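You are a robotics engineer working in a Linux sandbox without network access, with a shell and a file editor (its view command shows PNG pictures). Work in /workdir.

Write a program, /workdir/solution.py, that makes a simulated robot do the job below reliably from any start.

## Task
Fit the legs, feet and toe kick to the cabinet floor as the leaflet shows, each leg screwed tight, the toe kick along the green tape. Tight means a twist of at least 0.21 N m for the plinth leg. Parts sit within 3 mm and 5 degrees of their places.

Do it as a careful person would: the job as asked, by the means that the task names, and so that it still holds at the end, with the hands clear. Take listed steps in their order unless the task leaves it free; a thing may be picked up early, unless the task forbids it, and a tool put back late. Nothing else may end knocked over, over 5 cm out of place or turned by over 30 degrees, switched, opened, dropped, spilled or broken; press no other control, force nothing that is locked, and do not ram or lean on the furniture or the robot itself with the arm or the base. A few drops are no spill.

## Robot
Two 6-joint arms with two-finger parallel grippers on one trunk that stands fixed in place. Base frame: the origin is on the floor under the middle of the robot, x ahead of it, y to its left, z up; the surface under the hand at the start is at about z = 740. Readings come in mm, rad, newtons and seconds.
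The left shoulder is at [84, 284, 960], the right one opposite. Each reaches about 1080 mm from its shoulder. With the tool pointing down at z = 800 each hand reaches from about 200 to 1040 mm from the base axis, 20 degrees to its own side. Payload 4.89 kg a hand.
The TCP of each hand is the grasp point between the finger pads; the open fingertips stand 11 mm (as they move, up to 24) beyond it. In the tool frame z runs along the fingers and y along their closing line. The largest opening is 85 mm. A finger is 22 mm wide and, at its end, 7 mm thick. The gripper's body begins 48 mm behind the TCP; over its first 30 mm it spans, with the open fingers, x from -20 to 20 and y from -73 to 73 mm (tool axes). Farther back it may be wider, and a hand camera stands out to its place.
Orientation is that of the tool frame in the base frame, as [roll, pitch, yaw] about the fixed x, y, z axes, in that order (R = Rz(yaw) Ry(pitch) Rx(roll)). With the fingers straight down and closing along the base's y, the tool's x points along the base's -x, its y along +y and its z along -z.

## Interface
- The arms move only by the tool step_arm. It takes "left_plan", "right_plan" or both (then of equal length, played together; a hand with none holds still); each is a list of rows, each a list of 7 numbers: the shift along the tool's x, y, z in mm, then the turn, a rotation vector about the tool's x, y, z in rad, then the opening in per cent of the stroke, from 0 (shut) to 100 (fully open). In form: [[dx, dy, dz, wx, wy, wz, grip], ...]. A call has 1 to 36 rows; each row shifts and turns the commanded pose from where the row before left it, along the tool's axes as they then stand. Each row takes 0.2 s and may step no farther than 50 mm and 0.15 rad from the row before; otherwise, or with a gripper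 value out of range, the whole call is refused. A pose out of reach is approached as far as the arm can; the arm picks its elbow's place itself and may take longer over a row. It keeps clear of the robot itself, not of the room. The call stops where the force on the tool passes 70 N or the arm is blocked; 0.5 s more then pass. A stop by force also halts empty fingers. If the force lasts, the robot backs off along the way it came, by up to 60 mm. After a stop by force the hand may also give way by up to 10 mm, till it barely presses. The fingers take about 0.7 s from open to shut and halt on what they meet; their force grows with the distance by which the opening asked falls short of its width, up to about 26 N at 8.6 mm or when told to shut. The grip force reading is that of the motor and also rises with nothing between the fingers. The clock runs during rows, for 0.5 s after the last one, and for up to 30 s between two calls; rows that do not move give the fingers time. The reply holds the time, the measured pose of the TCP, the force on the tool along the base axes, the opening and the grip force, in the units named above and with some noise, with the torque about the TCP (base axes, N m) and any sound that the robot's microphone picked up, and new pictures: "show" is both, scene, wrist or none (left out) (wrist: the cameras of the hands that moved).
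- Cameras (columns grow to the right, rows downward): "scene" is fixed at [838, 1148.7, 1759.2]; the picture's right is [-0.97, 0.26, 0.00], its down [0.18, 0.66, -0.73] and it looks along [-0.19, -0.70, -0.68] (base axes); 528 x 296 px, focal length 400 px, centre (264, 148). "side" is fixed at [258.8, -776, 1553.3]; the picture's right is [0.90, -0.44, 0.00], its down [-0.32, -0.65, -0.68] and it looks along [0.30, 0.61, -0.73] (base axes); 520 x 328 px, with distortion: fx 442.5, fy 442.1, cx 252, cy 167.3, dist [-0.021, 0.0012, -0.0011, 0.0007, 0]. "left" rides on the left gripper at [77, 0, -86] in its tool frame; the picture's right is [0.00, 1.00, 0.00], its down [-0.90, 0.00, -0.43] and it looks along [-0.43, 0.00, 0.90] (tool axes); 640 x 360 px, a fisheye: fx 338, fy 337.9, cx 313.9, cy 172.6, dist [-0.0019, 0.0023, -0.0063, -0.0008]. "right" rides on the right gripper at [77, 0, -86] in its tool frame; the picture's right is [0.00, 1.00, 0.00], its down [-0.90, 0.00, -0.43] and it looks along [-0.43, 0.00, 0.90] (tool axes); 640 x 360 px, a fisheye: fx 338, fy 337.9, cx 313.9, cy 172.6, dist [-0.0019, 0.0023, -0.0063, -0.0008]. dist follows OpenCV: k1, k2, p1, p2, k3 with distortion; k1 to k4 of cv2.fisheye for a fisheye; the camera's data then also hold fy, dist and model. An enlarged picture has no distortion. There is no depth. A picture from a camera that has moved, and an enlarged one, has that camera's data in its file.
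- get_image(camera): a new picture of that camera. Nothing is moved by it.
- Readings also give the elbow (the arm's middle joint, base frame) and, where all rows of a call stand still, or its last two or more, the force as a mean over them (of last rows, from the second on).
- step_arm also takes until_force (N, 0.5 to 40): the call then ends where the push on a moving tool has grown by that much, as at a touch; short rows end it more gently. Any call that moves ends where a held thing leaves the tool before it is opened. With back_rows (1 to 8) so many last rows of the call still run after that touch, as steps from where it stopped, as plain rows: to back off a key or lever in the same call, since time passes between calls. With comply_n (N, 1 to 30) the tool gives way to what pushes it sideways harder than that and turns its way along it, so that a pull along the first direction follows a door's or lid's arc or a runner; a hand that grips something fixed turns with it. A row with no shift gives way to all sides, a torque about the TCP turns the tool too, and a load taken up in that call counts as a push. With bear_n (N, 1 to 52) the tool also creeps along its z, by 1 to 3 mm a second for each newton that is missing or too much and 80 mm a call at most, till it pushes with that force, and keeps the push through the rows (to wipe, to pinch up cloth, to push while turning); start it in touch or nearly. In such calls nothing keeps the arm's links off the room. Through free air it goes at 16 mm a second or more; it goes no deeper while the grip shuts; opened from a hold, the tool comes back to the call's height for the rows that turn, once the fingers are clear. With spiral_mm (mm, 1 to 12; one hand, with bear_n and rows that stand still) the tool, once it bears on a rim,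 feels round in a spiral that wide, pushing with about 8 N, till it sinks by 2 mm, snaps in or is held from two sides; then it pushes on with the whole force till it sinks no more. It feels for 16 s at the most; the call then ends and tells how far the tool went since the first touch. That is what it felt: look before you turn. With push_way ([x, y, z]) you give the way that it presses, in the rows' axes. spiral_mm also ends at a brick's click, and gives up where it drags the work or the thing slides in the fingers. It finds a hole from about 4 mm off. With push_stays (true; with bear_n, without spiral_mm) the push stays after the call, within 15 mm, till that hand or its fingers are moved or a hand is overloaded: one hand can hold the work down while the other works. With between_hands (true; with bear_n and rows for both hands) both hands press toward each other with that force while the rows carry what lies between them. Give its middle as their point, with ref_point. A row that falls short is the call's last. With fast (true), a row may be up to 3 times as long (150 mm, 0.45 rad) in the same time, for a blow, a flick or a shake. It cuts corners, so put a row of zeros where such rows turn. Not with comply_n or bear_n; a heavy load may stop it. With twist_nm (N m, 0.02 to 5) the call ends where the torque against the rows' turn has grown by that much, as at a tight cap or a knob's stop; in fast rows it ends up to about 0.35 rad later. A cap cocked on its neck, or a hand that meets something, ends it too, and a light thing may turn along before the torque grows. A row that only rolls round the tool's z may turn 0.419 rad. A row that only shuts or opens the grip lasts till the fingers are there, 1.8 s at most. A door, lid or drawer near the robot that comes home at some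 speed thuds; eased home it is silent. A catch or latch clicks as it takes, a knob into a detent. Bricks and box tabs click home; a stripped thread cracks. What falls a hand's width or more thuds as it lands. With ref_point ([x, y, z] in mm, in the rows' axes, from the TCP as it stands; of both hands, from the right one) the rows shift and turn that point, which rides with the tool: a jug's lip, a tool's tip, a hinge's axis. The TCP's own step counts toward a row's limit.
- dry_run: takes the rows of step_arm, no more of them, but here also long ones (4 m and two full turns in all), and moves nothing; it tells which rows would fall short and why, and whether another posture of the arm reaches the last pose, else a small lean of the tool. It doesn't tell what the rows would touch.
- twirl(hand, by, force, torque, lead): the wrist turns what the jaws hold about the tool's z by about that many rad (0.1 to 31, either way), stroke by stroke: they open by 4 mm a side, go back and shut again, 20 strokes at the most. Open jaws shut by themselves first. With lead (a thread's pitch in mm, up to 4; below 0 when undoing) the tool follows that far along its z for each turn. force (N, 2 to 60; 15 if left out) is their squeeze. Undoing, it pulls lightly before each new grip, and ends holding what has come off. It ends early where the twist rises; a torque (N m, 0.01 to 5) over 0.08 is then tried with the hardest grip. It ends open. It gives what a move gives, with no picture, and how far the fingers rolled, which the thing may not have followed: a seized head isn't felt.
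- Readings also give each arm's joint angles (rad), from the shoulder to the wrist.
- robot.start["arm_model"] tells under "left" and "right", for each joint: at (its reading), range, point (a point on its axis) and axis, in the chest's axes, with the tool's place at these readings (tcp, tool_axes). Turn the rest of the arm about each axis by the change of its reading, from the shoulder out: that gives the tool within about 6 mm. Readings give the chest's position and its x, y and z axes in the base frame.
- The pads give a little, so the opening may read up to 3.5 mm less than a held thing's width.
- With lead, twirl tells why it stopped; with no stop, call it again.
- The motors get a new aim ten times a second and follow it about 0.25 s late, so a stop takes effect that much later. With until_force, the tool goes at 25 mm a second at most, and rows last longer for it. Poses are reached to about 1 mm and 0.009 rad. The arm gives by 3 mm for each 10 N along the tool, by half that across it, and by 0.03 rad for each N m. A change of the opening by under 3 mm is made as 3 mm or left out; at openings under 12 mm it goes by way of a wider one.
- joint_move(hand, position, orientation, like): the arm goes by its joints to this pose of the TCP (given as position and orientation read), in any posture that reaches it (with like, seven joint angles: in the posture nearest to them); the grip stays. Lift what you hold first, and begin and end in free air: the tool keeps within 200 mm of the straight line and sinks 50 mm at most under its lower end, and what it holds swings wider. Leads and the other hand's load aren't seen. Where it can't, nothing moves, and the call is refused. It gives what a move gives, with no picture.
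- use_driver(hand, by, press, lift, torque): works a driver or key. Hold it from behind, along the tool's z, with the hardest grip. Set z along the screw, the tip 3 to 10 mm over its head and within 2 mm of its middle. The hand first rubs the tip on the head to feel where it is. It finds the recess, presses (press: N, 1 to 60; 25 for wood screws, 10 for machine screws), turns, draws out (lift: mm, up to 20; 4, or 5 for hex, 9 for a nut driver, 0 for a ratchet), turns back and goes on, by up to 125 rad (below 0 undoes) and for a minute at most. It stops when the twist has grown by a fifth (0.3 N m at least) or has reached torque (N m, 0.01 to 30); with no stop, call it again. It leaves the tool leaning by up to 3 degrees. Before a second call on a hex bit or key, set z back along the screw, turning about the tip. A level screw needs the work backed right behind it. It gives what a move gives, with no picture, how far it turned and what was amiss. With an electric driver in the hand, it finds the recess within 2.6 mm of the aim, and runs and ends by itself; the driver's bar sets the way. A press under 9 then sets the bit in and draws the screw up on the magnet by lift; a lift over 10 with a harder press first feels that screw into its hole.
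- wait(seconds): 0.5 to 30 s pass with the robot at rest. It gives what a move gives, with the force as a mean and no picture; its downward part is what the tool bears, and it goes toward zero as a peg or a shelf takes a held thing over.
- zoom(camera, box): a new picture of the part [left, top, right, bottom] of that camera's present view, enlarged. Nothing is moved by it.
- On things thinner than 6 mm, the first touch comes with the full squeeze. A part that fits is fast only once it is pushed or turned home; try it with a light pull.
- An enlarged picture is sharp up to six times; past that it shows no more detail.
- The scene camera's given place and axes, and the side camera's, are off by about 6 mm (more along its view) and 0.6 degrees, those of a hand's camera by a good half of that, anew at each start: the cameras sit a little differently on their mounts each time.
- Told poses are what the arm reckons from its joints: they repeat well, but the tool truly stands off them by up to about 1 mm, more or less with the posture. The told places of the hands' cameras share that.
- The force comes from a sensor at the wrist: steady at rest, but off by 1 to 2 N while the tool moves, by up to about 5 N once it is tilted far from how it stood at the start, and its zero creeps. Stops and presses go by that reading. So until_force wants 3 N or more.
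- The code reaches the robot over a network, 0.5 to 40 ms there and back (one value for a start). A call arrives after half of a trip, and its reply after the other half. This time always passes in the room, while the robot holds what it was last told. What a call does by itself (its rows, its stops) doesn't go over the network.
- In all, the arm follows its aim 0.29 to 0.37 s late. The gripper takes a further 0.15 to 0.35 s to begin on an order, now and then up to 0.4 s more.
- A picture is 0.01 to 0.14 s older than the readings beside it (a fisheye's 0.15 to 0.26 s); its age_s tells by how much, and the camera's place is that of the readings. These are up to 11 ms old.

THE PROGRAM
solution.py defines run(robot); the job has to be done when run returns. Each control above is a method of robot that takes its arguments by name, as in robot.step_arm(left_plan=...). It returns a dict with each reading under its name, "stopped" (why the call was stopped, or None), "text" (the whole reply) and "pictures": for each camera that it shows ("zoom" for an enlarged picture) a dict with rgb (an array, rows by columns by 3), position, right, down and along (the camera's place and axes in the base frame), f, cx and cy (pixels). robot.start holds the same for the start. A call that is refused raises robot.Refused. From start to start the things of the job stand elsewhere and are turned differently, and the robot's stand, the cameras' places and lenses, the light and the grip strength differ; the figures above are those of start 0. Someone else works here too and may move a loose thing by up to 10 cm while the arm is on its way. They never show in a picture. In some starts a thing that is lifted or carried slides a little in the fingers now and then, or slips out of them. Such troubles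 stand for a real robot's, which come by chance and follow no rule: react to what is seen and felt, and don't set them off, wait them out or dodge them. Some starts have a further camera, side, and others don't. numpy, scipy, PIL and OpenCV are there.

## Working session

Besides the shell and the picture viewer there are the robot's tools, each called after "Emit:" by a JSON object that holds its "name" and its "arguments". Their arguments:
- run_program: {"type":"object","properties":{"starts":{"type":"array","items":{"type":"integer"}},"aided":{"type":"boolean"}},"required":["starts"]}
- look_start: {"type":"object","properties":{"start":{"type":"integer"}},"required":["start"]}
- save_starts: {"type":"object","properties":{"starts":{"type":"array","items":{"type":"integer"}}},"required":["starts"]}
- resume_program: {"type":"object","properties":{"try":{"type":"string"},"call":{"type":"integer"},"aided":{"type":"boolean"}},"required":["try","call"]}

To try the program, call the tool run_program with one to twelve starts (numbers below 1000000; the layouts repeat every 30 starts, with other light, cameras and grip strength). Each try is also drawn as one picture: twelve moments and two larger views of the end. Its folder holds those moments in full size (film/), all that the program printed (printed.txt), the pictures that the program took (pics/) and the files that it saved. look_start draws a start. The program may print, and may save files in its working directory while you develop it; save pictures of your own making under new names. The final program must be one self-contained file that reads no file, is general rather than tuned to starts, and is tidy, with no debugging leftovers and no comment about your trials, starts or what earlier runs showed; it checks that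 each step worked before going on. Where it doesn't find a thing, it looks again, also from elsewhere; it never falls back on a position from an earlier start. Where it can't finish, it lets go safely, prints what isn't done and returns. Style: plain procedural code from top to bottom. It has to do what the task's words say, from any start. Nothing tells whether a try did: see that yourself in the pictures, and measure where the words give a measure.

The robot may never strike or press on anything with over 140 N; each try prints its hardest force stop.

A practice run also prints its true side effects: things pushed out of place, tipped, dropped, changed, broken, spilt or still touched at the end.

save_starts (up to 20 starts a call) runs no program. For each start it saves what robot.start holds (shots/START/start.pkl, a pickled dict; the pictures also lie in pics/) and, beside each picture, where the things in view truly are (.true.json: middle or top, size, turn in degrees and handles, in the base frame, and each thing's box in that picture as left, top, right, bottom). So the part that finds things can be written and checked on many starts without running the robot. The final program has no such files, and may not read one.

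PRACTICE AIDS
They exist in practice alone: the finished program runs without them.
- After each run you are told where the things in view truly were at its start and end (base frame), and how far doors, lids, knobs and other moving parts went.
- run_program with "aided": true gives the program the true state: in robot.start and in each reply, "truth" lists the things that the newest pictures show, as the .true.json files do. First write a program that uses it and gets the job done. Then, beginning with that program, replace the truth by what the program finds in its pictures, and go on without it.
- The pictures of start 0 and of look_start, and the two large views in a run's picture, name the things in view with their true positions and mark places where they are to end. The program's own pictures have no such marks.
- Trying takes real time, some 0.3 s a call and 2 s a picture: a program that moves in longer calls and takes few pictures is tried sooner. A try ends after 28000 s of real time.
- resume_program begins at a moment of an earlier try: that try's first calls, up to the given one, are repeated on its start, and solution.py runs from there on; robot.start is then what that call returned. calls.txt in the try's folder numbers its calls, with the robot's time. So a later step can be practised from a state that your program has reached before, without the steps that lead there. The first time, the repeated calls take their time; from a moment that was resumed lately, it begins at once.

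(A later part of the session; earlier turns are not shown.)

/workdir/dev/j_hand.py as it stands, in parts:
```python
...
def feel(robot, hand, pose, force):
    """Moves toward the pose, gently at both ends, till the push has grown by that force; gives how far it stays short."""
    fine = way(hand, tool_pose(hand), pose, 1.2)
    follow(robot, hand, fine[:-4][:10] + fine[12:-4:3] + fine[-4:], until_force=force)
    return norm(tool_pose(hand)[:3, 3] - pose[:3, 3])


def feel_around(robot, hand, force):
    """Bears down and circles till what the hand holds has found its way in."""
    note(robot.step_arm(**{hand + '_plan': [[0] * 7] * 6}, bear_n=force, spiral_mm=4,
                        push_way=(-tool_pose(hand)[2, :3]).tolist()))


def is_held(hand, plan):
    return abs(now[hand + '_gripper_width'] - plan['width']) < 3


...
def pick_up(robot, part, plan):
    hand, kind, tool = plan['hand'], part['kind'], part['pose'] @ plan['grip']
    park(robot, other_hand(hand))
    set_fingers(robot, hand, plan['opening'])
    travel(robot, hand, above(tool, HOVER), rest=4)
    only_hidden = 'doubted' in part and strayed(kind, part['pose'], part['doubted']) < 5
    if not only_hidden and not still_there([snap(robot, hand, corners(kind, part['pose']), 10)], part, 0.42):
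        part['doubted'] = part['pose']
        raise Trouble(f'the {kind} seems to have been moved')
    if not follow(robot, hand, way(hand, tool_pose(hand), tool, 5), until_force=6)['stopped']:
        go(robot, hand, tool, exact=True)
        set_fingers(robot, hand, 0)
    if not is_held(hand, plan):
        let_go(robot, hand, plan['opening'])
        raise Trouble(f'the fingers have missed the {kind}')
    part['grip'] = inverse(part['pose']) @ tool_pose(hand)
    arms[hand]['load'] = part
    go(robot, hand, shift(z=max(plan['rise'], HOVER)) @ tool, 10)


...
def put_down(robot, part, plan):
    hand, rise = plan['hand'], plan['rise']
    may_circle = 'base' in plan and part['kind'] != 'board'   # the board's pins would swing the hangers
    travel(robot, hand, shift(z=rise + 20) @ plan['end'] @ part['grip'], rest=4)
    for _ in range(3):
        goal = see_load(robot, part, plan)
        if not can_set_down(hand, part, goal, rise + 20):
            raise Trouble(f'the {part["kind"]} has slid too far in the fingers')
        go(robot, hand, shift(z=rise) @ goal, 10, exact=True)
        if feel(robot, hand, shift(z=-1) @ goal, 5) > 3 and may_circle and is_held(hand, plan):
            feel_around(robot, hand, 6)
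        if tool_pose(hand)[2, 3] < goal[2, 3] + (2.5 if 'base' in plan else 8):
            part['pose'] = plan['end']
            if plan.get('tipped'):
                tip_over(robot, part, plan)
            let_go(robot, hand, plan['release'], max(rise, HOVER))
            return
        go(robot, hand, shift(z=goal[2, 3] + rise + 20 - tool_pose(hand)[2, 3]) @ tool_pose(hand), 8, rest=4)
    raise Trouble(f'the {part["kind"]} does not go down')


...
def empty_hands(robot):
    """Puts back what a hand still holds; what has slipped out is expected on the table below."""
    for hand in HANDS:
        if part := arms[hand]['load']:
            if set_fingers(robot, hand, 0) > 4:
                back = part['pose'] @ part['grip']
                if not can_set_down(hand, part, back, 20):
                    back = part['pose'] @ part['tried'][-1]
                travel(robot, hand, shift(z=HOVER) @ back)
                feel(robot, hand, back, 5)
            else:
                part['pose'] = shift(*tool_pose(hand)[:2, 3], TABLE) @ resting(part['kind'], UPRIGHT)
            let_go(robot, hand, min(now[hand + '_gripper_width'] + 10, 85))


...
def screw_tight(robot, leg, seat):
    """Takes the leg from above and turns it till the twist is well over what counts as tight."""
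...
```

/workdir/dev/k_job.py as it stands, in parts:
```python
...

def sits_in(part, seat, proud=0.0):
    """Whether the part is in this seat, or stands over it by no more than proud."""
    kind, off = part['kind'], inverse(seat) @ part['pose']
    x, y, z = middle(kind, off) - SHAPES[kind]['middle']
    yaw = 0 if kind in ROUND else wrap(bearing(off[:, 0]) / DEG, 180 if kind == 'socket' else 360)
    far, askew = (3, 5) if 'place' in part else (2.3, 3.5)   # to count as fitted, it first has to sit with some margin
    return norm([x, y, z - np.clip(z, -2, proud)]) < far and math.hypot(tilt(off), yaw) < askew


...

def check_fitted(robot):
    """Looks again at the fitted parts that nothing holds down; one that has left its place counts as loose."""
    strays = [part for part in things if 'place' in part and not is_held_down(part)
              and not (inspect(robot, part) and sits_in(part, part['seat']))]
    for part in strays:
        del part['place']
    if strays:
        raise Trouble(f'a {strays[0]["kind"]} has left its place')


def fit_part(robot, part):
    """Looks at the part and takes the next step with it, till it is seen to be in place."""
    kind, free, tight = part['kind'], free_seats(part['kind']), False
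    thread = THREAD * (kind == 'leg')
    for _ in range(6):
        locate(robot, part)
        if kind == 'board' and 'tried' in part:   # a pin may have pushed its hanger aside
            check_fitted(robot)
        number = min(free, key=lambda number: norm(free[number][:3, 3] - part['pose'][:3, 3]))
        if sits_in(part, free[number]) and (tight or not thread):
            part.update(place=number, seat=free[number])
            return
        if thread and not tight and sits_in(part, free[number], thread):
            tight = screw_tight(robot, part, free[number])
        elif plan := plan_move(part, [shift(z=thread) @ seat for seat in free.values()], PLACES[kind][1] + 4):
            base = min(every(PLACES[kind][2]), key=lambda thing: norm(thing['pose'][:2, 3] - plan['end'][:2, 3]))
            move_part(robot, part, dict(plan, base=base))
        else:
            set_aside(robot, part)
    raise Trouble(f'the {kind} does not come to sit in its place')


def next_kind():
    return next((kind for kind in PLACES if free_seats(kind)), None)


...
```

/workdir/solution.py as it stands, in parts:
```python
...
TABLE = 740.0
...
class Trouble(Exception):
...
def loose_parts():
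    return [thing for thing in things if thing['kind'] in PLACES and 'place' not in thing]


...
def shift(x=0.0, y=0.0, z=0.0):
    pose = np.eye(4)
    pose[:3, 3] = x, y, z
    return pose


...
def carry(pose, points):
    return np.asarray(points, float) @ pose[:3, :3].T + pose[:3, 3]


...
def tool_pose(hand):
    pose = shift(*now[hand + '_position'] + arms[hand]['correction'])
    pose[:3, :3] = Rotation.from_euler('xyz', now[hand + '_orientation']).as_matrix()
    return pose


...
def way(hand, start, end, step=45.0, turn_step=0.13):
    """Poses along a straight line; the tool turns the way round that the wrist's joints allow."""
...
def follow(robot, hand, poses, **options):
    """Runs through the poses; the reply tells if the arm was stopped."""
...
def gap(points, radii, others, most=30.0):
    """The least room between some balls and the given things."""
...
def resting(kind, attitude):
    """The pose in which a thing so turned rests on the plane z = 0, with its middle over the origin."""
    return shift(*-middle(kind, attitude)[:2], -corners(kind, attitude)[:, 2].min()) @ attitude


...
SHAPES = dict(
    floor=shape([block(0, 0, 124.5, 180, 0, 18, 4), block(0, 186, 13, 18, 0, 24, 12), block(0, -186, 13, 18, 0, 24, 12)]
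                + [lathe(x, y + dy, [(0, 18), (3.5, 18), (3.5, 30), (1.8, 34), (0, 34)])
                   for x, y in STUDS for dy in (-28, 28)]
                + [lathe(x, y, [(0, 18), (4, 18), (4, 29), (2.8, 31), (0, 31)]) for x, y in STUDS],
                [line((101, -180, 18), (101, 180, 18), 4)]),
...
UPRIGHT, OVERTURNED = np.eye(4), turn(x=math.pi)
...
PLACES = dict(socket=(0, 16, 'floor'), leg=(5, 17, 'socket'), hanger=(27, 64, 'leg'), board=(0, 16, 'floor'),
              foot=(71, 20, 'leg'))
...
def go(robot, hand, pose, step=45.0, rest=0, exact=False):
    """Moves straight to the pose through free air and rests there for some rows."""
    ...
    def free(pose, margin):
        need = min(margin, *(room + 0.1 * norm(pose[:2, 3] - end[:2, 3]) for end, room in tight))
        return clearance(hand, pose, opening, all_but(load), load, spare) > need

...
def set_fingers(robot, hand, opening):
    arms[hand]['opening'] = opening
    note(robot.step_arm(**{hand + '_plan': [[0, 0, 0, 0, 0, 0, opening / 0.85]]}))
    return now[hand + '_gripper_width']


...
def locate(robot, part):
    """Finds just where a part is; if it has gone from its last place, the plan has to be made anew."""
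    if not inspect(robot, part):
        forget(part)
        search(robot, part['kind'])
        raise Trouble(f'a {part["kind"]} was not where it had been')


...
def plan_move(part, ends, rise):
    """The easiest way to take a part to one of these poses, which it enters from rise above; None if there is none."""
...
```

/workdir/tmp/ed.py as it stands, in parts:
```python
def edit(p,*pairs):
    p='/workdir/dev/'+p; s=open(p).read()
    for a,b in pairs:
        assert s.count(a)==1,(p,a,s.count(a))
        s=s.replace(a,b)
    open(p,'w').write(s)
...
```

```bash
cd /workdir/dev; cat a_head.py g_move.py
```

```text
"""Fits sockets, legs, hangers, toe kick and feet to the cabinet floor, in the leaflet's order.

Lengths are in mm, angles in rad, and a pose is a 4 x 4 matrix in the base frame.
"""
import functools
import itertools
import math

import cv2
import numpy as np
from scipy.spatial.transform import Rotation

DEG = math.pi / 180
TABLE = 740.0
HANDS = ('left', 'right')

now = {}        # the newest readings
arms = {}       # for each hand: link lengths, the opening asked for, what it holds, its calibration
things = []     # all that has been found on the table
setbacks = []   # what has gone wrong since the job last got further


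class Trouble(Exception):
    """A step has not worked."""


def every(kind):
    return [thing for thing in things if thing['kind'] == kind]


def all_but(left_out):
    return [thing for thing in things if thing is not left_out]


def loose_parts():
    return [thing for thing in things if thing['kind'] in PLACES and 'place' not in thing]


# ---------------------------------------------------------------- poses

def shift(x=0.0, y=0.0, z=0.0):
    pose = np.eye(4)
    pose[:3, 3] = x, y, z
    return pose


def turn(x=0.0, y=0.0, z=0.0):
    pose = np.eye(4)
    pose[:3, :3] = cv2.Rodrigues(np.array([x, y, z], float))[0]
    return pose


def inverse(pose):
    back = np.eye(4)
    back[:3, :3] = pose[:3, :3].T
    back[:3, 3] = -pose[:3, :3].T @ pose[:3, 3]
    return back


def carry(pose, points):
    return np.asarray(points, float) @ pose[:3, :3].T + pose[:3, 3]


def turn_between(one, other):
    return Rotation.from_matrix(one[:3, :3].T @ other[:3, :3]).as_rotvec()


def norm(vectors):
    return np.sqrt(np.sum(np.square(vectors), axis=-1))


def tilt(pose):
    """Degrees between the pose's z axis and the vertical."""
    return np.arccos(pose[..., 2, 2].clip(-1, 1)) / DEG


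def bearing(vector):
    return math.atan2(vector[1], vector[0])


def wrap(angle, period=2 * math.pi):
    return (angle + period / 2) % period - period / 2


DOWN = turn(y=math.pi)



# ---------------------------------------------------------------- moving clear of things

def lattice(x, y, z, pitch, radius):
    axes = [np.linspace(low, high, math.ceil(abs(high - low) / pitch) + 1) for low, high in (x, y, z)]
    return [(a, b, c, radius) for a, b, c in itertools.product(*axes) if a in x or b in y or c in z]


@functools.lru_cache(None)
def hand_balls(opening):
    """Fingers, knuckles, body and camera as balls (x, y, z, radius) in the tool frame."""
    inner, tip, wide = opening / 2, finger_tip(opening), 62 + 0.15 * opening
    knuckle = np.linspace((12.7, -77), (inner + 7.7, tip - 44), 12)[:-1]
    finger = np.array(lattice((-11, 11), (inner, inner + 7.5), (tip - 4, tip), 4, 0)
                      + lattice((-11, 11), (inner, inner + 7.5), (tip - 38, tip - 9), 7.5, 0)
                      + lattice((-8, 8), (inner + 13.5, inner + 13.5), (tip - 39, tip - 7), 6, 0.5)
                      + lattice((-16, 16), (inner + 4, inner + 31), (tip - 60, tip - 44), 11, 2)
                      + [(x, y, z, 6.5) for x in (-12, 0, 12) for y, z in knuckle])
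    body = (lattice((-19, 19), (-wide, wide), (-100, -51), 17, 3) + lattice((62, 98), (-15, 15), (-121, -87), 18, 5)
            + lattice((-55, -30), (-15, 15), (-125, -88), 19, 5) + [(0, 0, z, 47) for z in range(-130, -230, -30)])
    return np.vstack([finger, finger * (1, -1, 1, 1), body])


def arm_balls(joints):
    return np.vstack([np.linspace(joints[0], joints[1], 3), np.linspace(joints[1], joints[2], 3),
                      np.linspace(joints[2], joints[3], 7), np.linspace(joints[4], joints[5], 7)])


def other_hand(hand):
    return HANDS[hand == 'left']


def parking(hand):
    base = arms[hand]['base']
    return shift(base[0] + 280, 1.6 * base[1], TABLE + 340) @ DOWN


def is_parked(hand):
    return norm(tool_pose(hand)[:3, 3] - parking(hand)[:3, 3]) < 20


def robot_room(hand, points, radii, links):
    """The least room that a hand and its arm's links have from the other arm, and that the hand has from its own."""
    idle = other_hand(hand)
    waiting = tool_pose(idle) if arms[idle]['load'] else parking(idle)
    joints = solve_arm(idle, waiting)[1]
    other = np.vstack([arm_balls(joints), arms[idle]['base'], np.linspace(joints[0], carry(waiting, (0, 0, -40)), 4)])
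    own = np.vstack([links[-7:], arms[hand]['base'], arms[hand]['base'] - (0, 0, 90)])
    return min((norm(points[:, None] - other).min(1) - radii).min() - 105, norm(links[:, None] - other).min() - 171,
               (norm(points[:, None] - own).min(1) - radii).min() - 95)


def clearance(hand, pose, opening, others, load=None, spare=0.1):
    """The least room that hand, arm and load have at this pose; far below 0 if it is out of reach."""
    _, joints, left = solve_arm(hand, pose)
    if left < spare:
        return -100.0
    balls, links = hand_balls(round(opening)), arm_balls(joints)
    points, radii = carry(pose, balls[:, :3]), balls[:, 3]
    if load:
        held = carry(pose @ inverse(load['grip']), SHAPES[load['kind']]['edges'][::3, :3])
        held = np.vstack([held, held - (0, 0, 12)])   # it may sag in the fingers
        points, radii = np.vstack([points, held]), np.append(radii, np.zeros(len(held)))
    apart = robot_room(hand, points[::7], radii[::7], links)
    points, radii = np.vstack([points, links]), np.append(radii, np.full(len(links), 66))
    plate = norm((points[:, ::2] - arms[hand]['base'][::2] - PLATE_EDGE).clip(0))
    return gap(points, radii, others, min(30, apart, (np.minimum(points[:, 2] - TABLE, plate) - radii).min()))


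def go(robot, hand, pose, step=45.0, rest=0, exact=False):
    """Moves straight to the pose through free air and rests there for some rows."""
    for _ in range(3):
        reply = follow(robot, hand, way(hand, tool_pose(hand), pose, step) + [pose] * max(rest, exact))
        if reply['stopped']:
            raise Trouble(reply['stopped'])
        short = norm(tool_pose(hand)[:3, 3] - pose[:3, 3]) + 40 * norm(turn_between(tool_pose(hand), pose))
        if short < (0.9 if exact else 7):
            return
    if short > 4:
        raise Trouble(f'the {hand} arm falls short of its aim')


def drawn_in(hand, pose, spare):
    """The pose, drawn toward the arm's base till it is in reach; None if that doesn't help."""
    inward = arms[hand]['base'][:2] - pose[:2, 3]
    nearer = (shift(*inward * far / norm(inward)) @ pose for far in range(0, 200, 20))
    return next((one for one in nearer if in_reach(hand, one, spare)), None)


def routes(hand, start, goal, spare):
    """Lists of stops on the way to the goal: straight there, or up, across and down, if need be with a detour."""
    yield [goal]
    base = arms[hand]['base']
    sidesteps = (0, 0), (-25, 0), (25, 0), (0, -25), (0, 25)
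    for aside, detour, rise in itertools.product(sidesteps, (False, True), (0, 30, 60, 100, 150, 220, -80)):
        height = max(start[2, 3], goal[2, 3]) + rise
        up, over = (drawn_in(hand, shift(z=max(height - end[2, 3], 0)) @ end, spare)
                    for end in (shift(*aside) @ start, goal))
        if up is not None and over is not None:
            yield [up] + [shift(base[0] + 450, 0.6 * base[1], height) @ DOWN] * detour + [over, goal]


def travel(robot, hand, goal, rest=1):
    """Takes the first route to the goal that keeps clear of all things, and rests there for some rows."""
    start, load, opening = tool_pose(hand), arms[hand]['load'], now[hand + '_gripper_width']
    spare = np.clip(min(solve_arm(hand, end)[2] for end in (start, goal)) - 0.04, -0.3, 0.02)
    tight = [(end, clearance(hand, end, opening, all_but(load), load, -1) - 3) for end in (start, goal)]

    def free(pose, margin):
        need = min(margin, *(room + 0.1 * norm(pose[:2, 3] - end[:2, 3]) for end, room in tight))
        return clearance(hand, pose, opening, all_but(load), load, spare) > need

    for margin, stops in itertools.product((18, 2), routes(hand, start, goal, spare + 0.03)):
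        path = [start]
        for stop in stops:
            if not np.allclose(path[-1], stop):
                path += way(hand, path[-1], stop, 16 if load else 22, 0.065)
        if all(free(pose, margin) for pose in path[1:]):
            reply = follow(robot, hand, path[2:-1:2] + [goal] * (1 + rest))
            if reply['stopped']:
                raise Trouble(reply['stopped'])
            if norm(tool_pose(hand)[:3, 3] - goal[:3, 3]) > 8:
                go(robot, hand, goal, rest=rest)
            return
    raise Trouble(f'the {hand} arm finds no free way')


def park(robot, hand):
    """Takes an empty hand out of the other's way."""
    if not arms[hand]['load'] and not is_parked(hand):
        travel(robot, hand, parking(hand))


def set_fingers(robot, hand, opening):
    arms[hand]['opening'] = opening
    note(robot.step_arm(**{hand + '_plan': [[0, 0, 0, 0, 0, 0, opening / 0.85]]}))
    return now[hand + '_gripper_width']


# ---------------------------------------------------------------- looking

def snap(robot, hand, points, margin=0.0):
    """An enlarged picture of these points from where the hand stands."""
    lens = robot.start['pictures'][hand]
    seen = carry(inverse(tool_pose(hand) @ CAMERA), points)
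    aside = norm(seen[:, :2]).clip(1e-6)
    pixels = seen[:, :2] * (lens['f'] * np.arctan2(aside, seen[:, 2]) / aside)[:, None] + (lens['cx'], lens['cy'])
    size = np.array(lens['rgb'].shape[1::-1])
    low, high = pixels.min(0).clip(0, size), pixels.max(0).clip(0, size)
    half = np.clip((high - low).max() / 2 + margin * lens['f'] / norm(seen).mean(), 55, 0.46 * size[1])
    centre = ((low + high) / 2).clip(half, size - half)
    picture = robot.zoom(camera=hand, box=[*map(float, centre - half), *map(float, centre + half)])['pictures']['zoom']
    tool = tool_pose(hand)
    axes = np.array([picture['right'], picture['down'], picture['along']]).T
    tool[:3, :3] = Rotation.from_matrix(axes @ CAMERA[:3, :3].T).as_matrix()
    return develop(picture, hand, tool, now[hand + '_gripper_width'])


def viewpoint(hand, points, away, lean=0, heading=None, ignore=None):
    """A free pose from which the camera sees the points, near the lean (degrees from above) and heading asked for."""
    target, roll = (points.min(0) + points.max(0)) / 2, solve_arm(hand, tool_pose(hand))[0][5]
    options, first = [], (heading or 0) + 0.35 * math.sin(2 * len(setbacks))   # after a setback, from elsewhere
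    for yaw, tip, more in itertools.product(np.arange(0, 360, 20) * DEG, (0, -12, 12, 25, 38), (0, 70)):
        pose = turn(z=first + yaw) @ turn(y=(25.47 - lean - tip) * DEG) @ DOWN
        pose[:3, 3] = target - carry(pose @ CAMERA, (0, 0, away + more))
        angles, joints, spare = solve_arm(hand, pose)
        if spare > 0.1:
            turning = abs(angles[5] - roll) if heading is None else 5 * abs(wrap(yaw))
            options.append((turning + 0.15 * abs(tip) + 0.03 * more + 0.05 * max(joints[0, 0] - 800, 0), pose))
    tall = [thing for thing in all_but(ignore) if corners(thing['kind'], thing['pose'])[:, 2].max() > TABLE + 70]
    best, least = None, np.inf
    for cost, pose in sorted(options, key=lambda option: option[0]):
        if cost < least and clearance(hand, pose, 85, things) > 25:
            rays = carry(pose @ CAMERA, (0, 0, 0)) - points[::max(1, len(points) // 12)]
            cost += sum(gap(carry(pose @ CAMERA, (0, 0, 0)) - np.linspace(0.2, 0.95, 30)[:, None] * ray, 0, tall, 5) < 3
                        for ray in rays)
            if cost < least:
                best, least = pose, cost
    if best is None:
        raise Trouble(f'the {hand} camera finds no place to look from')
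    return best


def look(robot, hand, points, away, margin, **wishes):
    park(robot, other_hand(hand))
    travel(robot, hand, viewpoint(hand, np.array(points), away, **wishes), rest=4)
    if arms[hand]['opening'] < 85:
        set_fingers(robot, hand, 85)
    return snap(robot, hand, points, margin)


def survey(robot, hand, lean=0):
    """Overlapping pictures of this hand's half of the table."""
    side = np.sign(arms[hand]['base'][1])
    spots = [(x, y) for x, order in ((420, 1), (660, -1), (900, 1)) for y in (110, 340, 570)[::order]]
    return [look(robot, hand, [(x, side * y, TABLE)], 440, 300, lean=lean) for x, y in spots]


def floor_guesses(views):
    """Where the floor may lie, from the green tape."""
    origin, size = np.array([200, -800]), (500, 800)
    total = 0
    for view in views:
        red, green, blue = np.log(view['image'] + 0.2).transpose(2, 0, 1)
        total = total + rectify(view, np.dstack([2 * green - red - blue, 0 * red + 1]) * view['free'][..., None],
                                origin, 2, size, FLOOR_TOP)
    green = cv2.GaussianBlur(total[..., 0] / np.maximum(total[..., 1], 1), (0, 0), 1)
    tape = (green > (np.median(green) + np.percentile(green, 99.8)) / 2).astype(np.uint8)
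    contour = max(cv2.findContours(tape, cv2.RETR_EXTERNAL, cv2.CHAIN_APPROX_NONE)[0], key=cv2.contourArea)
    centre, (wide, long), angle = cv2.minAreaRect(contour)
    return [shift(*origin + 2 * np.array(centre), TABLE) @ turn(z=(angle + 90 * (wide > long) + flip) * DEG)
            @ shift(-113, aside) for flip in (0, 180) for aside in range(-24, 25, 8)]


def settle_floor(views, poses):
    return best_fit(views, 'floor', poses, (9, 9, 0.01, 0.01, 0.01, 3), (8, 5, 3))[0]


def calibrate_on_floor(robot, hand, floor, views):
    """Looks at the floor from several sides, and corrects this arm's camera and readings to agree with it."""
    for extra in (0, 25):
        for heading, lean, away in ((140, 5, 400), (70, 42, 380), (0, 45, 380), (-70, 42, 380), (-140, 5, 400)):
            views.append(look(robot, hand, corners('floor', floor['pose']), away, 15,
                              lean=lean, heading=(heading + extra) * DEG))
        first = settle_floor(views[-5:], [floor['pose'] @ shift(x, y) for x in (-6, 0, 6) for y in (-8, 0, 8)])
        pose, share = calibrate(hand, views, first)
        if share > 0.5:
            floor['pose'] = floor.setdefault('seat', shift(z=TABLE - pose[2, 3]) @ pose)
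            arms[hand]['correction'] = floor['pose'][:3, 3] - pose[:3, 3]
            for view in views:
                view['tool'] = shift(*arms[hand]['correction']) @ view['tool']
            return
        arms[hand]['mount'] = np.eye(4)
    raise Trouble(f'the {hand} camera could not be calibrated on the cabinet floor')
```

```bash
cd /workdir/dev; cat h_stock.py i_plan.py
```

```text
# ---------------------------------------------------------------- taking stock

def hand_for(point):
    """The hand that is at work, if the point is within its easy reach, or else the nearer one."""
    far = {hand: norm(arms[hand]['base'][:2] - point[:2]) for hand in HANDS}
    return min(HANDS, key=lambda hand: far[hand] - 300 * (far[hand] < 800 and not is_parked(hand)))


def inspect(robot, part):
    """Looks closely at a thing from two sides and corrects its pose; False if it isn't there."""
    kind, pose = part['kind'], part['pose']
    hand = hand_for(middle(kind, pose))
    outward = bearing(middle(kind, pose) - arms[hand]['base'])
    headings = [outward - 50 * DEG, outward + 50 * DEG]
    if kind == 'board' or abs(pose[2, 2]) < 0.3:
        axis = pose[:3, 0 if kind == 'board' else 2]
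        headings = [bearing(axis), bearing(-axis)]
    away = max(250, 2.1 * SHAPES[kind]['half'].max())
    views = [look(robot, hand, corners(kind, pose), away, 15, lean=32, heading=heading, ignore=part) for heading in headings]
    others, slack = all_but(part), (4, 4, 2, 3, 3, 6)
    starts = [shift(x, y) @ pose for x, y in ((0, 0), (6, 0), (-6, 0), (0, 6), (0, -6))]
    pose, share = best_fit(views, kind, starts, slack, (6, 4, 2, 1.2), others=others)
    if kind in ('socket', 'hanger'):   # their rings match at any turn
        starts = [pose @ turn(z=yaw * DEG) for yaw in range(0, 360, 12)]
        pose, share = best_fit(views, kind, starts, slack, (3, 1.2), others=others)
    if kind in FLIPS and 'place' not in part:
        pose = max((pose, pose @ FLIPS[kind]), key=lambda start: evidence(views, kind, start, others))
    pose, share = best_fit(views, kind, [pose], slack, (1.5, 1, 0.7), others=others)
    if share < (0.8 if not has_colour(views, kind, pose) else 0.5 if kind == 'board' else 0.62):
        return False
    if tilt(pose) < 1.5:
        pose = shift(*middle(kind, pose)) @ turn(z=bearing(pose[:, 0])) @ shift(*-SHAPES[kind]['middle'])
    part['pose'] = pose
    return True


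def missing(kind):
    return KIT[kind][0] - len(every(kind))


def find(robot, area, kinds, heights=(0,), askew=False):
    """Adds the things of these kinds that the map shows; doubtful ones get a closer look."""
    found = [(worth, kind, pose) for kind in kinds if missing(kind)
             for worth, pose in candidates(area, kind, missing(kind) + 4, heights, askew)]
    for worth, kind, pose in sorted(found, key=lambda candidate: -candidate[0]):
        if missing(kind) and worth > 0.6 and not overlaps(kind, pose, things):
            thing = dict(kind=kind, pose=pose)
            if worth > PLAIN or kind not in PLACES or inspect(robot, thing) and not overlaps(kind, thing['pose'], things):
                things.append(thing)


def find_fixtures(robot, views):
    floor = every('floor')[0]['pose']
    find(robot, chart(views, floor[:2, 3] + (130, -600), floor[:2, 3] + (600, 600), 4), ['leaflet'])
    for leaflet in every('leaflet'):   # its lines also match whole panels aside
        starts = [leaflet['pose'] @ shift(y=100.5 * panels) for panels in range(-2, 3)]
        leaflet['pose'], _ = best_fit(views, 'leaflet', starts, (5, 5, 0.01, 0.01, 0.01, 8), (12, 4, 2, 1.2))
    if every('leaflet') and not every('wall'):
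        back = carry(inverse(floor), corners('leaflet', every('leaflet')[0]['pose']))[:, 0].max()
        wall, share = best_fit([view for view in views if eye(view)[0, 3] > 750], 'wall',
                               [floor @ shift(back + x) for x in range(0, 100, 12)], (9, 0.01, 0.01, 0.01, 0.01, 0.5),
                               (7, 4, 2), others=things)
        things.append(dict(kind='wall', pose=wall @ shift(-8) if share > 0.5 else floor @ shift(back)))
    find(robot, chart(views, *WORKTOP, 4), ['leg_rack', 'foot_rack'])


def find_parts(robot, views, stretch=WORKTOP, heights=(0,)):
    find(robot, chart(views, *WORKTOP, 4), ['board'], (*heights, 4))
    area = chart(views, *stretch)
    find(robot, area, ['hanger', 'leg'], heights)
    find(robot, area, ['socket', 'foot'], (*heights, 6))
    for board in every('board'):
        if missing('stand') and board['pose'][2, 3] > TABLE + 2:
            under = shift(*board['pose'][:2, 3], TABLE) @ turn(z=bearing(board['pose'][:, 1]))
            pose, _ = best_fit(best_views(views, 'stand', under, 6), 'stand', [under @ shift(x) for x in range(-40, 41, 10)],
                               (2, 2, 0.01, 0.01, 0.01, 1), (5, 3, 2, 1.2), others=things)
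            things.append(dict(kind='stand', pose=pose))
    find(robot, area, ['stand'])
    find(robot, area, ['hanger', 'leg', 'socket', 'foot'], (*heights, 6))


def take_stock(robot):
    things.clear()
    for hand in HANDS:
        arms[hand].update(mount=np.eye(4), correction=np.zeros(3))
    seen = {hand: survey(robot, hand) for hand in HANDS}
    views = seen['left'] + seen['right']
    floor = dict(kind='floor', pose=settle_floor(views, floor_guesses(views)))
    things.append(floor)
    for hand in HANDS[::-1]:
        calibrate_on_floor(robot, hand, floor, seen[hand])
    views = seen['left'] + seen['right']
    for lean in (0, 15):
        if lean and any(missing(kind) for kind in KIT):
            views += survey(robot, 'left', lean) + survey(robot, 'right', lean)
        find_fixtures(robot, views)
        find_parts(robot, views)
    spread = [corners(thing['kind'], thing['pose'])[:, :2] for thing in things if thing['kind'] != 'wall']
    now['table'] = cv2.convexHull(np.vstack(spread).astype(np.float32))


def still_there(views, part, least):
    """Whether the pictures show that share of a part's edges where it was last seen."""
    return fit(views, part['kind'], part['pose'], (1, 1, 1, 1, 1, 1), (2, 1.2), others=all_but(part))[1] > least


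def forget(part):
    things[:] = all_but(part)
    now['lost ' + part['kind']] = np.append(middle(part['kind'], part['pose'])[:2], TABLE)


def forget_moved(views, parts):
    for part in parts:
        best = best_views(views, part['kind'], part['pose'])
        if not still_there(best, part, 0.55 if has_colour(best, part['kind'], part['pose']) else 0.8):
            forget(part)


def search(robot, kind):
    """Looks for a lost part: around its last place, all over the table, and then for one that lies askew."""
    spot = now.get('lost ' + kind, every('floor')[0]['pose'][:3, 3])
    hand, near = hand_for(spot), (spot[:2] - 190, spot[:2] + 190)
    outward = bearing(spot - arms[hand]['base'])
    close = [look(robot, hand, [spot], 340, 300, lean=15, heading=outward + aside * DEG) for aside in (-110, 0, 110)]
    forget_moved(close, [part for part in loose_parts() if norm(part['pose'][:3, 3] - spot) < 130])
    find_parts(robot, close, near, (0, 16, 24, 44))
    if any(map(missing, PLACES)):
        wide = survey(robot, 'left', 8) + survey(robot, 'right', 8)
        find_fixtures(robot, wide)
        forget_moved(wide, loose_parts())
        find_parts(robot, wide, WORKTOP, (0, 16, 24))
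        find_parts(robot, wide, WORKTOP, (32, 44, 88))
    if missing(kind) and kind != 'board':
        close += [look(robot, hand, [spot], 340, 300, lean=28, heading=outward + aside * DEG) for aside in (-55, 55, 180)]
        find(robot, chart(close, *near), [kind], (0, 12, 24), askew=True)


def locate(robot, part):
    """Finds just where a part is; if it has gone from its last place, the plan has to be made anew."""
    if not inspect(robot, part):
        forget(part)
        search(robot, part['kind'])
        raise Trouble(f'a {part["kind"]} was not where it had been')


# ---------------------------------------------------------------- choosing a grip

HOVER = 55.0
MOST_LEAN = 78.0   # degrees
TIPPED = turn(y=70 * DEG)   # from here a part that is let go falls upright


@functools.lru_cache(None)
def grips(kind):
    """The ways to hold a part, as tool poses in its own frame, with its width and the length on which the pads bear."""
    tools, sizes = [], []
    for width, frame, yaws, wall, heights, depths in HOLDS[kind]:
        tip, axis = finger_tip(width), [(0, 0, z) for z in np.arange(*wall, 0.5)]
        turns = frame @ np.array([turn(z=yaw * DEG) for yaw in yaws])
        for height, depth, lean in itertools.product(heights, depths, range(-180, 180, 15)):
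            tool = shift(z=height) @ turn(y=lean * DEG) @ DOWN @ shift(z=depth - tip)
            x, _, z = carry(inverse(tool), axis).T
            length = 0.5 * np.sum((abs(x) < 10) & (z < tip - 1) & (z > tip - 36))
            if length >= 4:
                tools.append(turns @ tool)
                sizes += [(width, length)] * len(turns)
    return np.vstack(tools), *np.transpose(sizes)


def above(tool, height):
    """The tool's pose, raised in the plane of its pads."""
    up = (0, 0, 1) - tool[2, 1] * tool[:3, 1]
    return shift(*up * height / norm(up)) @ tool


def awkwardness(tools):
    """A cost that grows as the tool leans and as its closing line leaves the level."""
    lean, slant = tilt(tools @ DOWN), np.arcsin(abs(tools[..., 2, 1]).clip(0, 1)) / DEG
    return np.where((lean < MOST_LEAN) & (slant < 37), (lean / 45) ** 2 + (slant / 14) ** 2, np.inf)


def finger_room(hand, width, tool, rise, others):
    """A cost for the lack of room at this pose and on the way down to it, and the best opening."""
    best = np.inf, 0
    if not in_reach(hand, above(tool, rise + 20)) or (shut := clearance(hand, tool, width, others)) < 0.7:
        return best
    for cost, extra in ((0, 18), (0.4, 10), (1.3, 5)):
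        if cost + 4 / shut < best[0] and width + extra < 85:
            rooms = [clearance(hand, above(tool, height), width + extra, others) for height in (0, rise / 3, rise)]
            if min(rooms) > 0.7:
                best = min(best, (cost + 4 / min(shut, *rooms) + 4 / min(rooms[1:]), width + extra))
    return best


def is_shut_in(part, others):
    """Whether these things leave neither hand an easy grip on the part."""
    tools, widths, _ = grips(part['kind'])
    return not any(finger_room(hand, width, tool, HOVER, others)[0] < 4
                   for tool, width in zip(part['pose'] @ tools, widths) if awkwardness(tool) < 2 for hand in HANDS)


def twins(kind, grip):
    """Turns of a part about its own axis that make no difference."""
    if kind in ROUND:
        return np.array([turn(z=yaw * DEG - bearing(grip[:, 1])) for yaw in range(0, 360, 30)])
    return np.array([UPRIGHT, turn(z=math.pi)] if kind == 'socket' else [UPRIGHT])


def plan_move(part, ends, rise):
    """The easiest way to take a part to one of these poses, which it enters from rise above; None if there is none."""
    kind, others, known = part['kind'], all_but(part), {}
    tools, widths, lengths = grips(kind)
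    costs = awkwardness(part['pose'] @ tools) + 10 / lengths.clip(0, 20)
    if kind == 'leg':   # seen end on, it wouldn't show how it sits in the fingers
        cameras = (tools @ CAMERA)[:, :3, 3] - SHAPES[kind]['middle']
        costs += 3 * (abs(cameras[:, 2]) > 0.87 * norm(cameras))
    for tried in part.get('tried', ()):
        costs += 0.4 * (norm(tools[:, :3, 3] - tried[:3, 3]) < 8) + 0.4 * (abs(tools[:, :3, 1] @ tried[:3, 1]) > 0.9)
    lean = np.min([abs(tilt(tools @ DOWN) - tilt(end)) for end in ends], 0)
    least = np.where(lean < MOST_LEAN, (lean / 45) ** 2, np.inf)
    best = dict(cost=30)
    for number in np.argsort(costs + least):
        grip, width = tools[number], widths[number]
        if costs[number] + least[number] + 2 >= best['cost']:
            break
        fingers = hand_balls(round(width + 3))
        if gap(carry(part['pose'] @ grip, fingers[:, :3]), fingers[:, 3], [part]) < 1.2:
            continue
        for hand in HANDS:
            cramped, opening = finger_room(hand, width, part['pose'] @ grip, HOVER, others)
            so_far = costs[number] + cramped + 0.7 * (hand != hand_for(part['pose'][:3, 3]))
            if so_far + least[number] + 0.5 >= best['cost']:
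                continue
            goals = (np.array(ends)[:, None] @ twins(kind, grip)).reshape(-1, 4, 4)
            for goal, cost in zip(goals, so_far + awkwardness(goals @ grip)):
                if cost + 0.5 < best['cost']:
                    key = hand, (goal @ grip + 1e-4).round(2).tobytes()
                    if key not in known:
                        known[key] = finger_room(hand, width, goal @ grip, max(rise, HOVER), others)
                    if cost + known[key][0] < best['cost']:
                        best = dict(cost=cost + known[key][0], hand=hand, grip=grip, width=width, opening=opening,
                                    end=goal, release=known[key][1], rise=rise)
    return best if 'hand' in best else None


def free_spots(part, count):
    """Roomy spots near the part and within easy reach, on the stretch of table that the things found have marked out."""
    size, spots = SHAPES[part['kind']]['half'].max(), []
    grid = [np.array([x, y, TABLE + 10]) for x in range(400, 860, 25) for y in range(-600, 601, 25)
            if cv2.pointPolygonTest(now['table'], (x, y), True) > 0.6 * size]
    for spot in sorted(grid, key=lambda spot: 0.04 * norm(spot - part['pose'][:3, 3]) + 0.05 * abs(spot[0] - 550)
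                       - gap(spot[None], size, all_but(part), 60)):
        if len(spots) < count and all(norm(spot - other) > 100 for other in spots):
            spots.append(spot)
    return spots


def plan_aside(part):
    """A way to set the part down on a free spot: upright, or else as much nearer to upright as the hand can turn it."""
    kind = part['kind']
    spots = free_spots(part, 14 if kind == 'board' else 3)
    halfway = dict(board=[], leg=[turn(y=90 * DEG)]).get(kind, [TIPPED])
    for attitude in (UPRIGHT, *halfway, part['pose']):
        poses = [turn(z=yaw * DEG) @ resting(kind, attitude) for yaw in range(0, 360, 30)]
        if attitude is UPRIGHT:
            poses = poses[:1] if kind in ROUND else poses
        elif attitude is not TIPPED:
            poses = sorted(poses, key=lambda pose: 3 * pose[0, 2] - pose[0, 0])[:3]   # its top toward the robot
        ends = [shift(*spot[:2], TABLE) @ pose for spot in spots for pose in poses]
        ends = [end for end in ends if gap(carry(end, SHAPES[kind]['edges'][:, :3]), 0, all_but(part)) > 15]
        if ends and (plan := plan_move(part, ends, 10)):
            return dict(plan, tipped=attitude is TIPPED)
    return None
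```

```bash
cd /workdir/dev; cat d_parts.py; grep -n "def gap" -A22 c_shapes.py d_parts.py e_vision.py | head -60; grep -n "def overlaps" -A12 *.py | head -30; grep -n "def follow" -A25 b_kin.py; grep -n "def way" -A22 b_kin.py; cat mk.sh
```

```text
# ---------------------------------------------------------------- the kit

FLOOR_TOP = 18.0
STUDS = [(x, y) for x in (62.6, -61.4) for y in (-125, 125)]   # the tape runs along the floor's +x edge
SIDES = list(itertools.product((-1, 1), repeat=2))

SHAPES = dict(
    floor=shape([block(0, 0, 124.5, 180, 0, 18, 4), block(0, 186, 13, 18, 0, 24, 12), block(0, -186, 13, 18, 0, 24, 12)]
                + [lathe(x, y + dy, [(0, 18), (3.5, 18), (3.5, 30), (1.8, 34), (0, 34)])
                   for x, y in STUDS for dy in (-28, 28)]
                + [lathe(x, y, [(0, 18), (4, 18), (4, 29), (2.8, 31), (0, 31)]) for x, y in STUDS],
                [line((101, -180, 18), (101, 180, 18), 4)]),
    leg_rack=shape([rack(67.5, 79.5, 14, 37.5, 47.5, 17.2)]),
    foot_rack=shape([rack(72.5, 72.5, 26, 42.5, 42.5, 11)]),
    stand=shape([block(0, 0, 80.5, 24, 0, 4, 3)] + [block(70.5 * x, 15.7 * y, 8.3, 8.3, 4, 21.5, 3) for x, y in SIDES]),
    leaflet=shape([easel((-210, -200.5, -100.5, 0, 100.5, 200.5, 210), (6, 144.5, 275.5, 308), 60 * DEG, 197)]),
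    wall=shape([block(200, 0, 200, 900, 0, 900, 12)]),
    socket=shape([block(0, 0, 35.9, 22.9, 0, 5),
                  lathe(0, 0, [(16.6, 5), (21.3, 5), (21.3, 27), (18.7, 27), (16.6, 24.5)])],
                 [circle(x, 0, 5, r) for x, r in ((-28, 4.3), (0, 5), (28, 4.3))]),
    leg=shape([lathe(0, 0, [(4.2, 0), (14.7, 0), (16, 1.3), (16, 63), (4.2, 63)], (3, 4)),
               lathe(0, 0, [(10.5, 62), (16, 62), (16, 86), (12.4, 86), (10.5, 84)], (0, 1))],
              [circle(0, 0, z, 16, 3) for z in (12, 62)]),
    hanger=shape([lathe(0, 0, [(16.6, 3), (19, 0), (21.3, 0), (21.3, 16), (16.6, 16)]),
                  lathe(34, 0, [(4.7, 0), (9.3, 0), (9.3, 16), (7.7, 16), (4.7, 12.5)]), block(23, 0, 3, 5, 0, 15)]),
    foot=shape([lathe(0, 0, [(0, 0), (8.4, 0), (9.9, 2), (9.9, 20), (0, 20)]),
                lathe(0, 0, [(0, 20), (25, 20), (25, 31.5), (23, 33.5), (0, 33.5)])], [circle(0, 0, 33.8, 17.1, 1.3)]),
    board=shape([block(0, 0, 6.4, 180, 0, 100, 4)]
                + [solid for y in (-125, 125) for solid in (
                    block(-7.5, y, 1.5, 12, 43, 74, 3), block(-15.5, y, 9, 6.8, 43.5, 53.5),
                    lathe(-19.5, y, [(0, 27.5), (1.5, 27.5), (4, 33), (4, 43.5), (0, 43.5)]))]))

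# The ways in which a thing comes to rest: its attitude, and the turn about the vertical after which it looks the same.
UPRIGHT, OVERTURNED = np.eye(4), turn(x=math.pi)
RESTS = dict(
    leg_rack=[(UPRIGHT, 180)], foot_rack=[(UPRIGHT, 90)], stand=[(UPRIGHT, 180)],
    leaflet=[(turn(z=-45 * DEG), 90)], board=[(UPRIGHT, 360)],
    socket=[(UPRIGHT, 180), (turn(x=94 * DEG), 360), (turn(y=124 * DEG), 360), (OVERTURNED, 180)],
    leg=[(UPRIGHT, 1), (turn(y=90 * DEG), 180)],
    hanger=[(UPRIGHT, 360), (turn(x=90 * DEG) @ turn(z=-20.7 * DEG), 360)],
    foot=[(UPRIGHT, 1), (turn(y=52 * DEG), 360), (OVERTURNED, 1)])

ROUND = 'leg', 'foot'   # their turn about their own axis makes no difference

# Half turns that leave a thing's outline nearly as it is.
FLIPS = dict(leg=shift(z=86) @ OVERTURNED, hanger=shift(z=16) @ OVERTURNED, board=turn(z=math.pi))

# How many there are of each, with its least and greatest brightness and redness against the table's.
KIT = dict(leg_rack=(1, 0.4, 1, 1.04, 1.4), foot_rack=(1, 0.4, 1, 1.04, 1.4), leaflet=(1, 0.6, 1.4, 0.8, 1.04),
           board=(1, 0.7, 1.5, 0.8, 1.04), socket=(4, 0.35, 0.95, 0.8, 1.05), hanger=(2, 0.3, 1, 1.2, 3),
           leg=(4, 0.1, 0.52, 0.8, 1.1), foot=(4, 0.45, 1.4, 0.8, 1.06), stand=(1, 0.3, 1, 0.97, 1.4))

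# The ways to hold each part: its width between the pads, the frame whose z axis lies between them, the turns (degrees)
# of the closing line about that axis, the stretch of it where the pads can bear, the heights at which the tool's axis may
# cross it, and how far the fingertips may reach past that point.
HOLDS = dict(
    socket=[(42.6, UPRIGHT, range(0, 360, 10), (6, 27), (19,), (12, 9, 6.5, 5)),
            (45.8, UPRIGHT, (0, 180), (0, 5), (2.5,), (14, 9)), (71.8, UPRIGHT, (90, 270), (0, 5), (2.5,), (14, 9))],
    leg=[(32, UPRIGHT, range(0, 360, 5), (2, 86), (62, 43, 74, 24, 12), (8, 4, 0))],
    hanger=[(42.6, UPRIGHT, range(0, 360, 10), (0, 16), (14, 2), (11.5, 9, 7, 5)),
            (16, shift(z=8) @ turn(x=90 * DEG), (0, 180), (-2, 3), (0,), (4,))],
    board=[(12.8, UPRIGHT, (90, 270), (0, 100), (72,), (20, 10))],
    foot=[(50, UPRIGHT, range(0, 360, 10), (20, 31.5), (26, 31, 20), (10, 6, 4))])

# For each part, in the leaflet's order: the height of its place over the floor's top, how deep it slides in, and what onto.
PLACES = dict(socket=(0, 16, 'floor'), leg=(5, 17, 'socket'), hanger=(27, 64, 'leg'), board=(0, 16, 'floor'),
              foot=(71, 20, 'leg'))
LOCKED_BY = dict(socket='leg', leg='leg', hanger='board')
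THREAD = 5.0   # how far a leg sinks as it is screwed on
c_shapes.py:80:def gap(points, radii, others, most=30.0):
c_shapes.py-81-    """The least room between some balls and the given things."""
c_shapes.py-82-    radii = np.broadcast_to(radii, len(points))
c_shapes.py-83-    for thing in others:
c_shapes.py-84-        local, form = carry(inverse(thing['pose']), points), SHAPES[thing['kind']]
c_shapes.py-85-        near = (abs(local - form['middle']) - form['half']).max(1) - radii < most
c_shapes.py-86-        if near.any():
c_shapes.py-87-            most = min(most, (distance(thing['kind'], local[near]) - radii[near]).min())
c_shapes.py-88-    return most
c_shapes.py-89-
c_shapes.py-90-
c_shapes.py-91-def middle(kind, pose):
c_shapes.py-92-    return carry(pose, SHAPES[kind]['middle'])
c_shapes.py-93-
c_shapes.py-94-
c_shapes.py-95-def corners(kind, pose):
c_shapes.py-96-    return carry(pose, SHAPES[kind]['hull'])
c_shapes.py-97-
c_shapes.py-98-
c_shapes.py-99-def strayed(kind, pose, other):
c_shapes.py-100-    return norm(corners(kind, pose) - corners(kind, other)).max()
c_shapes.py-101-
c_shapes.py-102-
f_search.py:111:def overlaps(kind, pose, others):
f_search.py-112-    for other in others:
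f_search.py-113-        apart, between = norm(middle(kind, pose) - middle(other['kind'], other['pose'])), inverse(other['pose']) @ pose
f_search.py-114-        if apart < norm(SHAPES[kind]['half']) + norm(SHAPES[other['kind']]['half']):
f_search.py-115-            inside = (distance(other['kind'], carry(between, core(kind))),
f_search.py-116-                      distance(kind, carry(inverse(between), core(other['kind']))))
f_search.py-117-            if apart < 15 or max(np.mean(depth < 0) for depth in inside) > 0.08:
f_search.py-118-                return True
f_search.py-119-    return False
f_search.py-120-
f_search.py-121-
f_search.py-122-def best_fit(views, kind, starts, *settings, doubt=0.0, **options):
f_search.py-123-    """The best of the fits from these starts; each mm away from the first start counts against a fit by doubt."""
81:def follow(robot, hand, poses, **options):
82-    """Runs through the poses; the reply tells if the arm was stopped."""
83-    for first in range(0, len(poses), 36):
84-        rows, before = [], tool_pose(hand)
85-        for pose in poses[first:first + 36]:
86-            step = [*(inverse(before) @ pose)[:3, 3], *turn_between(before, pose), arms[hand]['opening'] / 0.85]
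87-            rows.append([round(float(value), 5) for value in step])
88-            before = pose
89-        reply = note(robot.step_arm(**{hand + '_plan': rows}, **options))
90-        if reply['stopped']:
91-            break
92-    return reply
93-
66:def way(hand, start, end, step=45.0, turn_step=0.13):
67-    """Poses along a straight line; the tool turns the way round that the wrist's joints allow."""
68-    first, last = solve_arm(hand, start)[0], solve_arm(hand, end)[0]
69-
70-    def between(part):
71-        swing, shoulder, bend, nod, lean, roll = first + (last - first) * part
72-        pose = turn(z=swing) @ turn(y=shoulder + bend - nod) @ turn(x=lean - math.pi / 2) @ turn(z=roll) @ DOWN
73-        pose[:3, 3] = start[:3, 3] + (end[:3, 3] - start[:3, 3]) * part
74-        return pose
75-
76-    turning = 8 * max(norm(turn_between(between(k / 8), between((k + 1) / 8))) for k in range(8))
77-    count = max(1, math.ceil(norm(end[:3, 3] - start[:3, 3]) / step), math.ceil(turning / turn_step))
78-    return [between((k + 1) / count) for k in range(count)]
79-
80-
81-def follow(robot, hand, poses, **options):
82-    """Runs through the poses; the reply tells if the arm was stopped."""
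83-    for first in range(0, len(poses), 36):
84-        rows, before = [], tool_pose(hand)
85-        for pose in poses[first:first + 36]:
86-            step = [*(inverse(before) @ pose)[:3, 3], *turn_between(before, pose), arms[hand]['opening'] / 0.85]
87-            rows.append([round(float(value), 5) for value in step])
88-            before = posecat: mk.sh: No such file or directory
```

```bash
cd /workdir; export OMP_NUM_THREADS=1; ls; cat mk.sh; PYTHONPATH=tmp python3 - <<'E'
from ed import *
edit('j_hand.py',
('''def feel_around(robot, hand, force):''',
'''def descend(robot, hand, pose):
    """Moves slowly to the pose; False if it meets something on the way."""
    if follow(robot, hand, way(hand, tool_pose(hand), pose, 5), until_force=6)['stopped']:
        return False
    go(robot, hand, pose, exact=True)
    return True


def feel_around(robot, hand, force):'''),
('''    if not follow(robot, hand, way(hand, tool_pose(hand), tool, 5), until_force=6)['stopped']:
        go(robot, hand, tool, exact=True)
        set_fingers(robot, hand, 0)
''',
'''    if descend(robot, hand, tool):
        set_fingers(robot, hand, 0)
'''),
('''        go(robot, hand, shift(z=rise) @ goal, 10, exact=True)
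        if feel(robot, hand, shift(z=-1) @ goal, 5) > 3 and may_circle and is_held(hand, plan):
''',
'''        caught = descend(robot, hand, shift(z=rise) @ goal) and feel(robot, hand, shift(z=-1) @ goal, 5) > 3
        if caught and may_circle and is_held(hand, plan):
'''),
('''                part['pose'] = shift(*tool_pose(hand)[:2, 3], TABLE) @ resting(part['kind'], UPRIGHT)
''',
'''                part.update(pose=shift(*tool_pose(hand)[:2, 3], TABLE) @ resting(part['kind'], UPRIGHT), dropped=True)
'''))
edit('k_job.py',
('''def sits_in(part, seat, proud=0.0):''',
'''def is_blocked(part, seat):
    """Whether another loose part lies in this part's way into the seat."""
    outline = carry(seat, SHAPES[part['kind']]['edges'][:, :3])
    others = [other for other in loose_parts() if other is not part]
    return any(gap(outline + (0, 0, height), 0, others) < 1 for height in range(0, PLACES[part['kind']][1] + 8, 8))


def sits_in(part, seat, proud=0.0):'''),
('''        if thread and not tight and sits_in(part, free[number], thread):
            tight = screw_tight(robot, part, free[number])
        elif plan := plan_move(part, [shift(z=thread) @ seat for seat in free.values()], PLACES[kind][1] + 4):
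''',
'''        ends = [shift(z=thread) @ seat for seat in free.values() if not is_blocked(part, seat)]
        if thread and not tight and sits_in(part, free[number], thread):
            tight = screw_tight(robot, part, free[number])
        elif ends and (plan := plan_move(part, ends, PLACES[kind][1] + 4)):
'''),
('''        check_fitted(robot)
    while next_kind():
''',
'''        check_fitted(robot)
    for part in loose_parts():
        if part.pop('dropped', False):
            locate(robot, part)
    while next_kind():
'''))
E
./mk.sh final; python3 -m py_compile solution.py; awk 'length>125' solution.py; diff tmp/final_v6.py solution.py; md5sum solution.py
```

```text
__pycache__
dev
lg.sh
mk.sh
pics
runs
shots
solution.py
start0
stress.sh
sum.sh
t.sh
tmp
#!/bin/bash
# mk.sh [final | STATEFILE]
cd /workdir
if [ "$1" = final ]; then cat dev/[a-z]_*.py > solution.py; exit; fi
cat dev/[a-z]_*.py dev/spy.py > solution.py
if [ -n "$1" ]; then python3 - "$1" >> solution.py <<'P'
import sys,pickle
print('RESUME =',repr(open(sys.argv[1],'rb').read()))
print('ARM_MODEL =',repr(pickle.load(open('shots/0/start.pkl','rb'))['arm_model']))
P
fi
python3 -m py_compile solution.py
1199a1200,1207
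> def descend(robot, hand, pose):
>     """Moves slowly to the pose; False if it meets something on the way."""
>     if follow(robot, hand, way(hand, tool_pose(hand), pose, 5), until_force=6)['stopped']:
>         return False
>     go(robot, hand, pose, exact=True)
>     return True
> 
> 
1225,1226c1233
<     if not follow(robot, hand, way(hand, tool_pose(hand), tool, 5), until_force=6)['stopped']:
<         go(robot, hand, tool, exact=True)
---
>     if descend(robot, hand, tool):
1293,1294c1300,1301
<         go(robot, hand, shift(z=rise) @ goal, 10, exact=True)
<         if feel(robot, hand, shift(z=-1) @ goal, 5) > 3 and may_circle and is_held(hand, plan):
---
>         caught = descend(robot, hand, shift(z=rise) @ goal) and feel(robot, hand, shift(z=-1) @ goal, 5) > 3
>         if caught and may_circle and is_held(hand, plan):
1323c1330
<                 part['pose'] = shift(*tool_pose(hand)[:2, 3], TABLE) @ resting(part['kind'], UPRIGHT)
---
>                 part.update(pose=shift(*tool_pose(hand)[:2, 3], TABLE) @ resting(part['kind'], UPRIGHT), dropped=True)
1371a1379,1385
> def is_blocked(part, seat):
>     """Whether another loose part lies in this part's way into the seat."""
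>     outline = carry(seat, SHAPES[part['kind']]['edges'][:, :3])
>     others = [other for other in loose_parts() if other is not part]
>     return any(gap(outline + (0, 0, height), 0, others) < 1 for height in range(0, PLACES[part['kind']][1] + 8, 8))
> 
> 
1433a1448
>         ends = [shift(z=thread) @ seat for seat in free.values() if not is_blocked(part, seat)]
1436c1451
<         elif plan := plan_move(part, [shift(z=thread) @ seat for seat in free.values()], PLACES[kind][1] + 4):
---
>         elif ends and (plan := plan_move(part, ends, PLACES[kind][1] + 4)):
1469a1485,1487
>     for part in loose_parts():
>         if part.pop('dropped', False):
>             locate(robot, part)
5b405bf3d198a945511dadeee28ae137  solution.py
```

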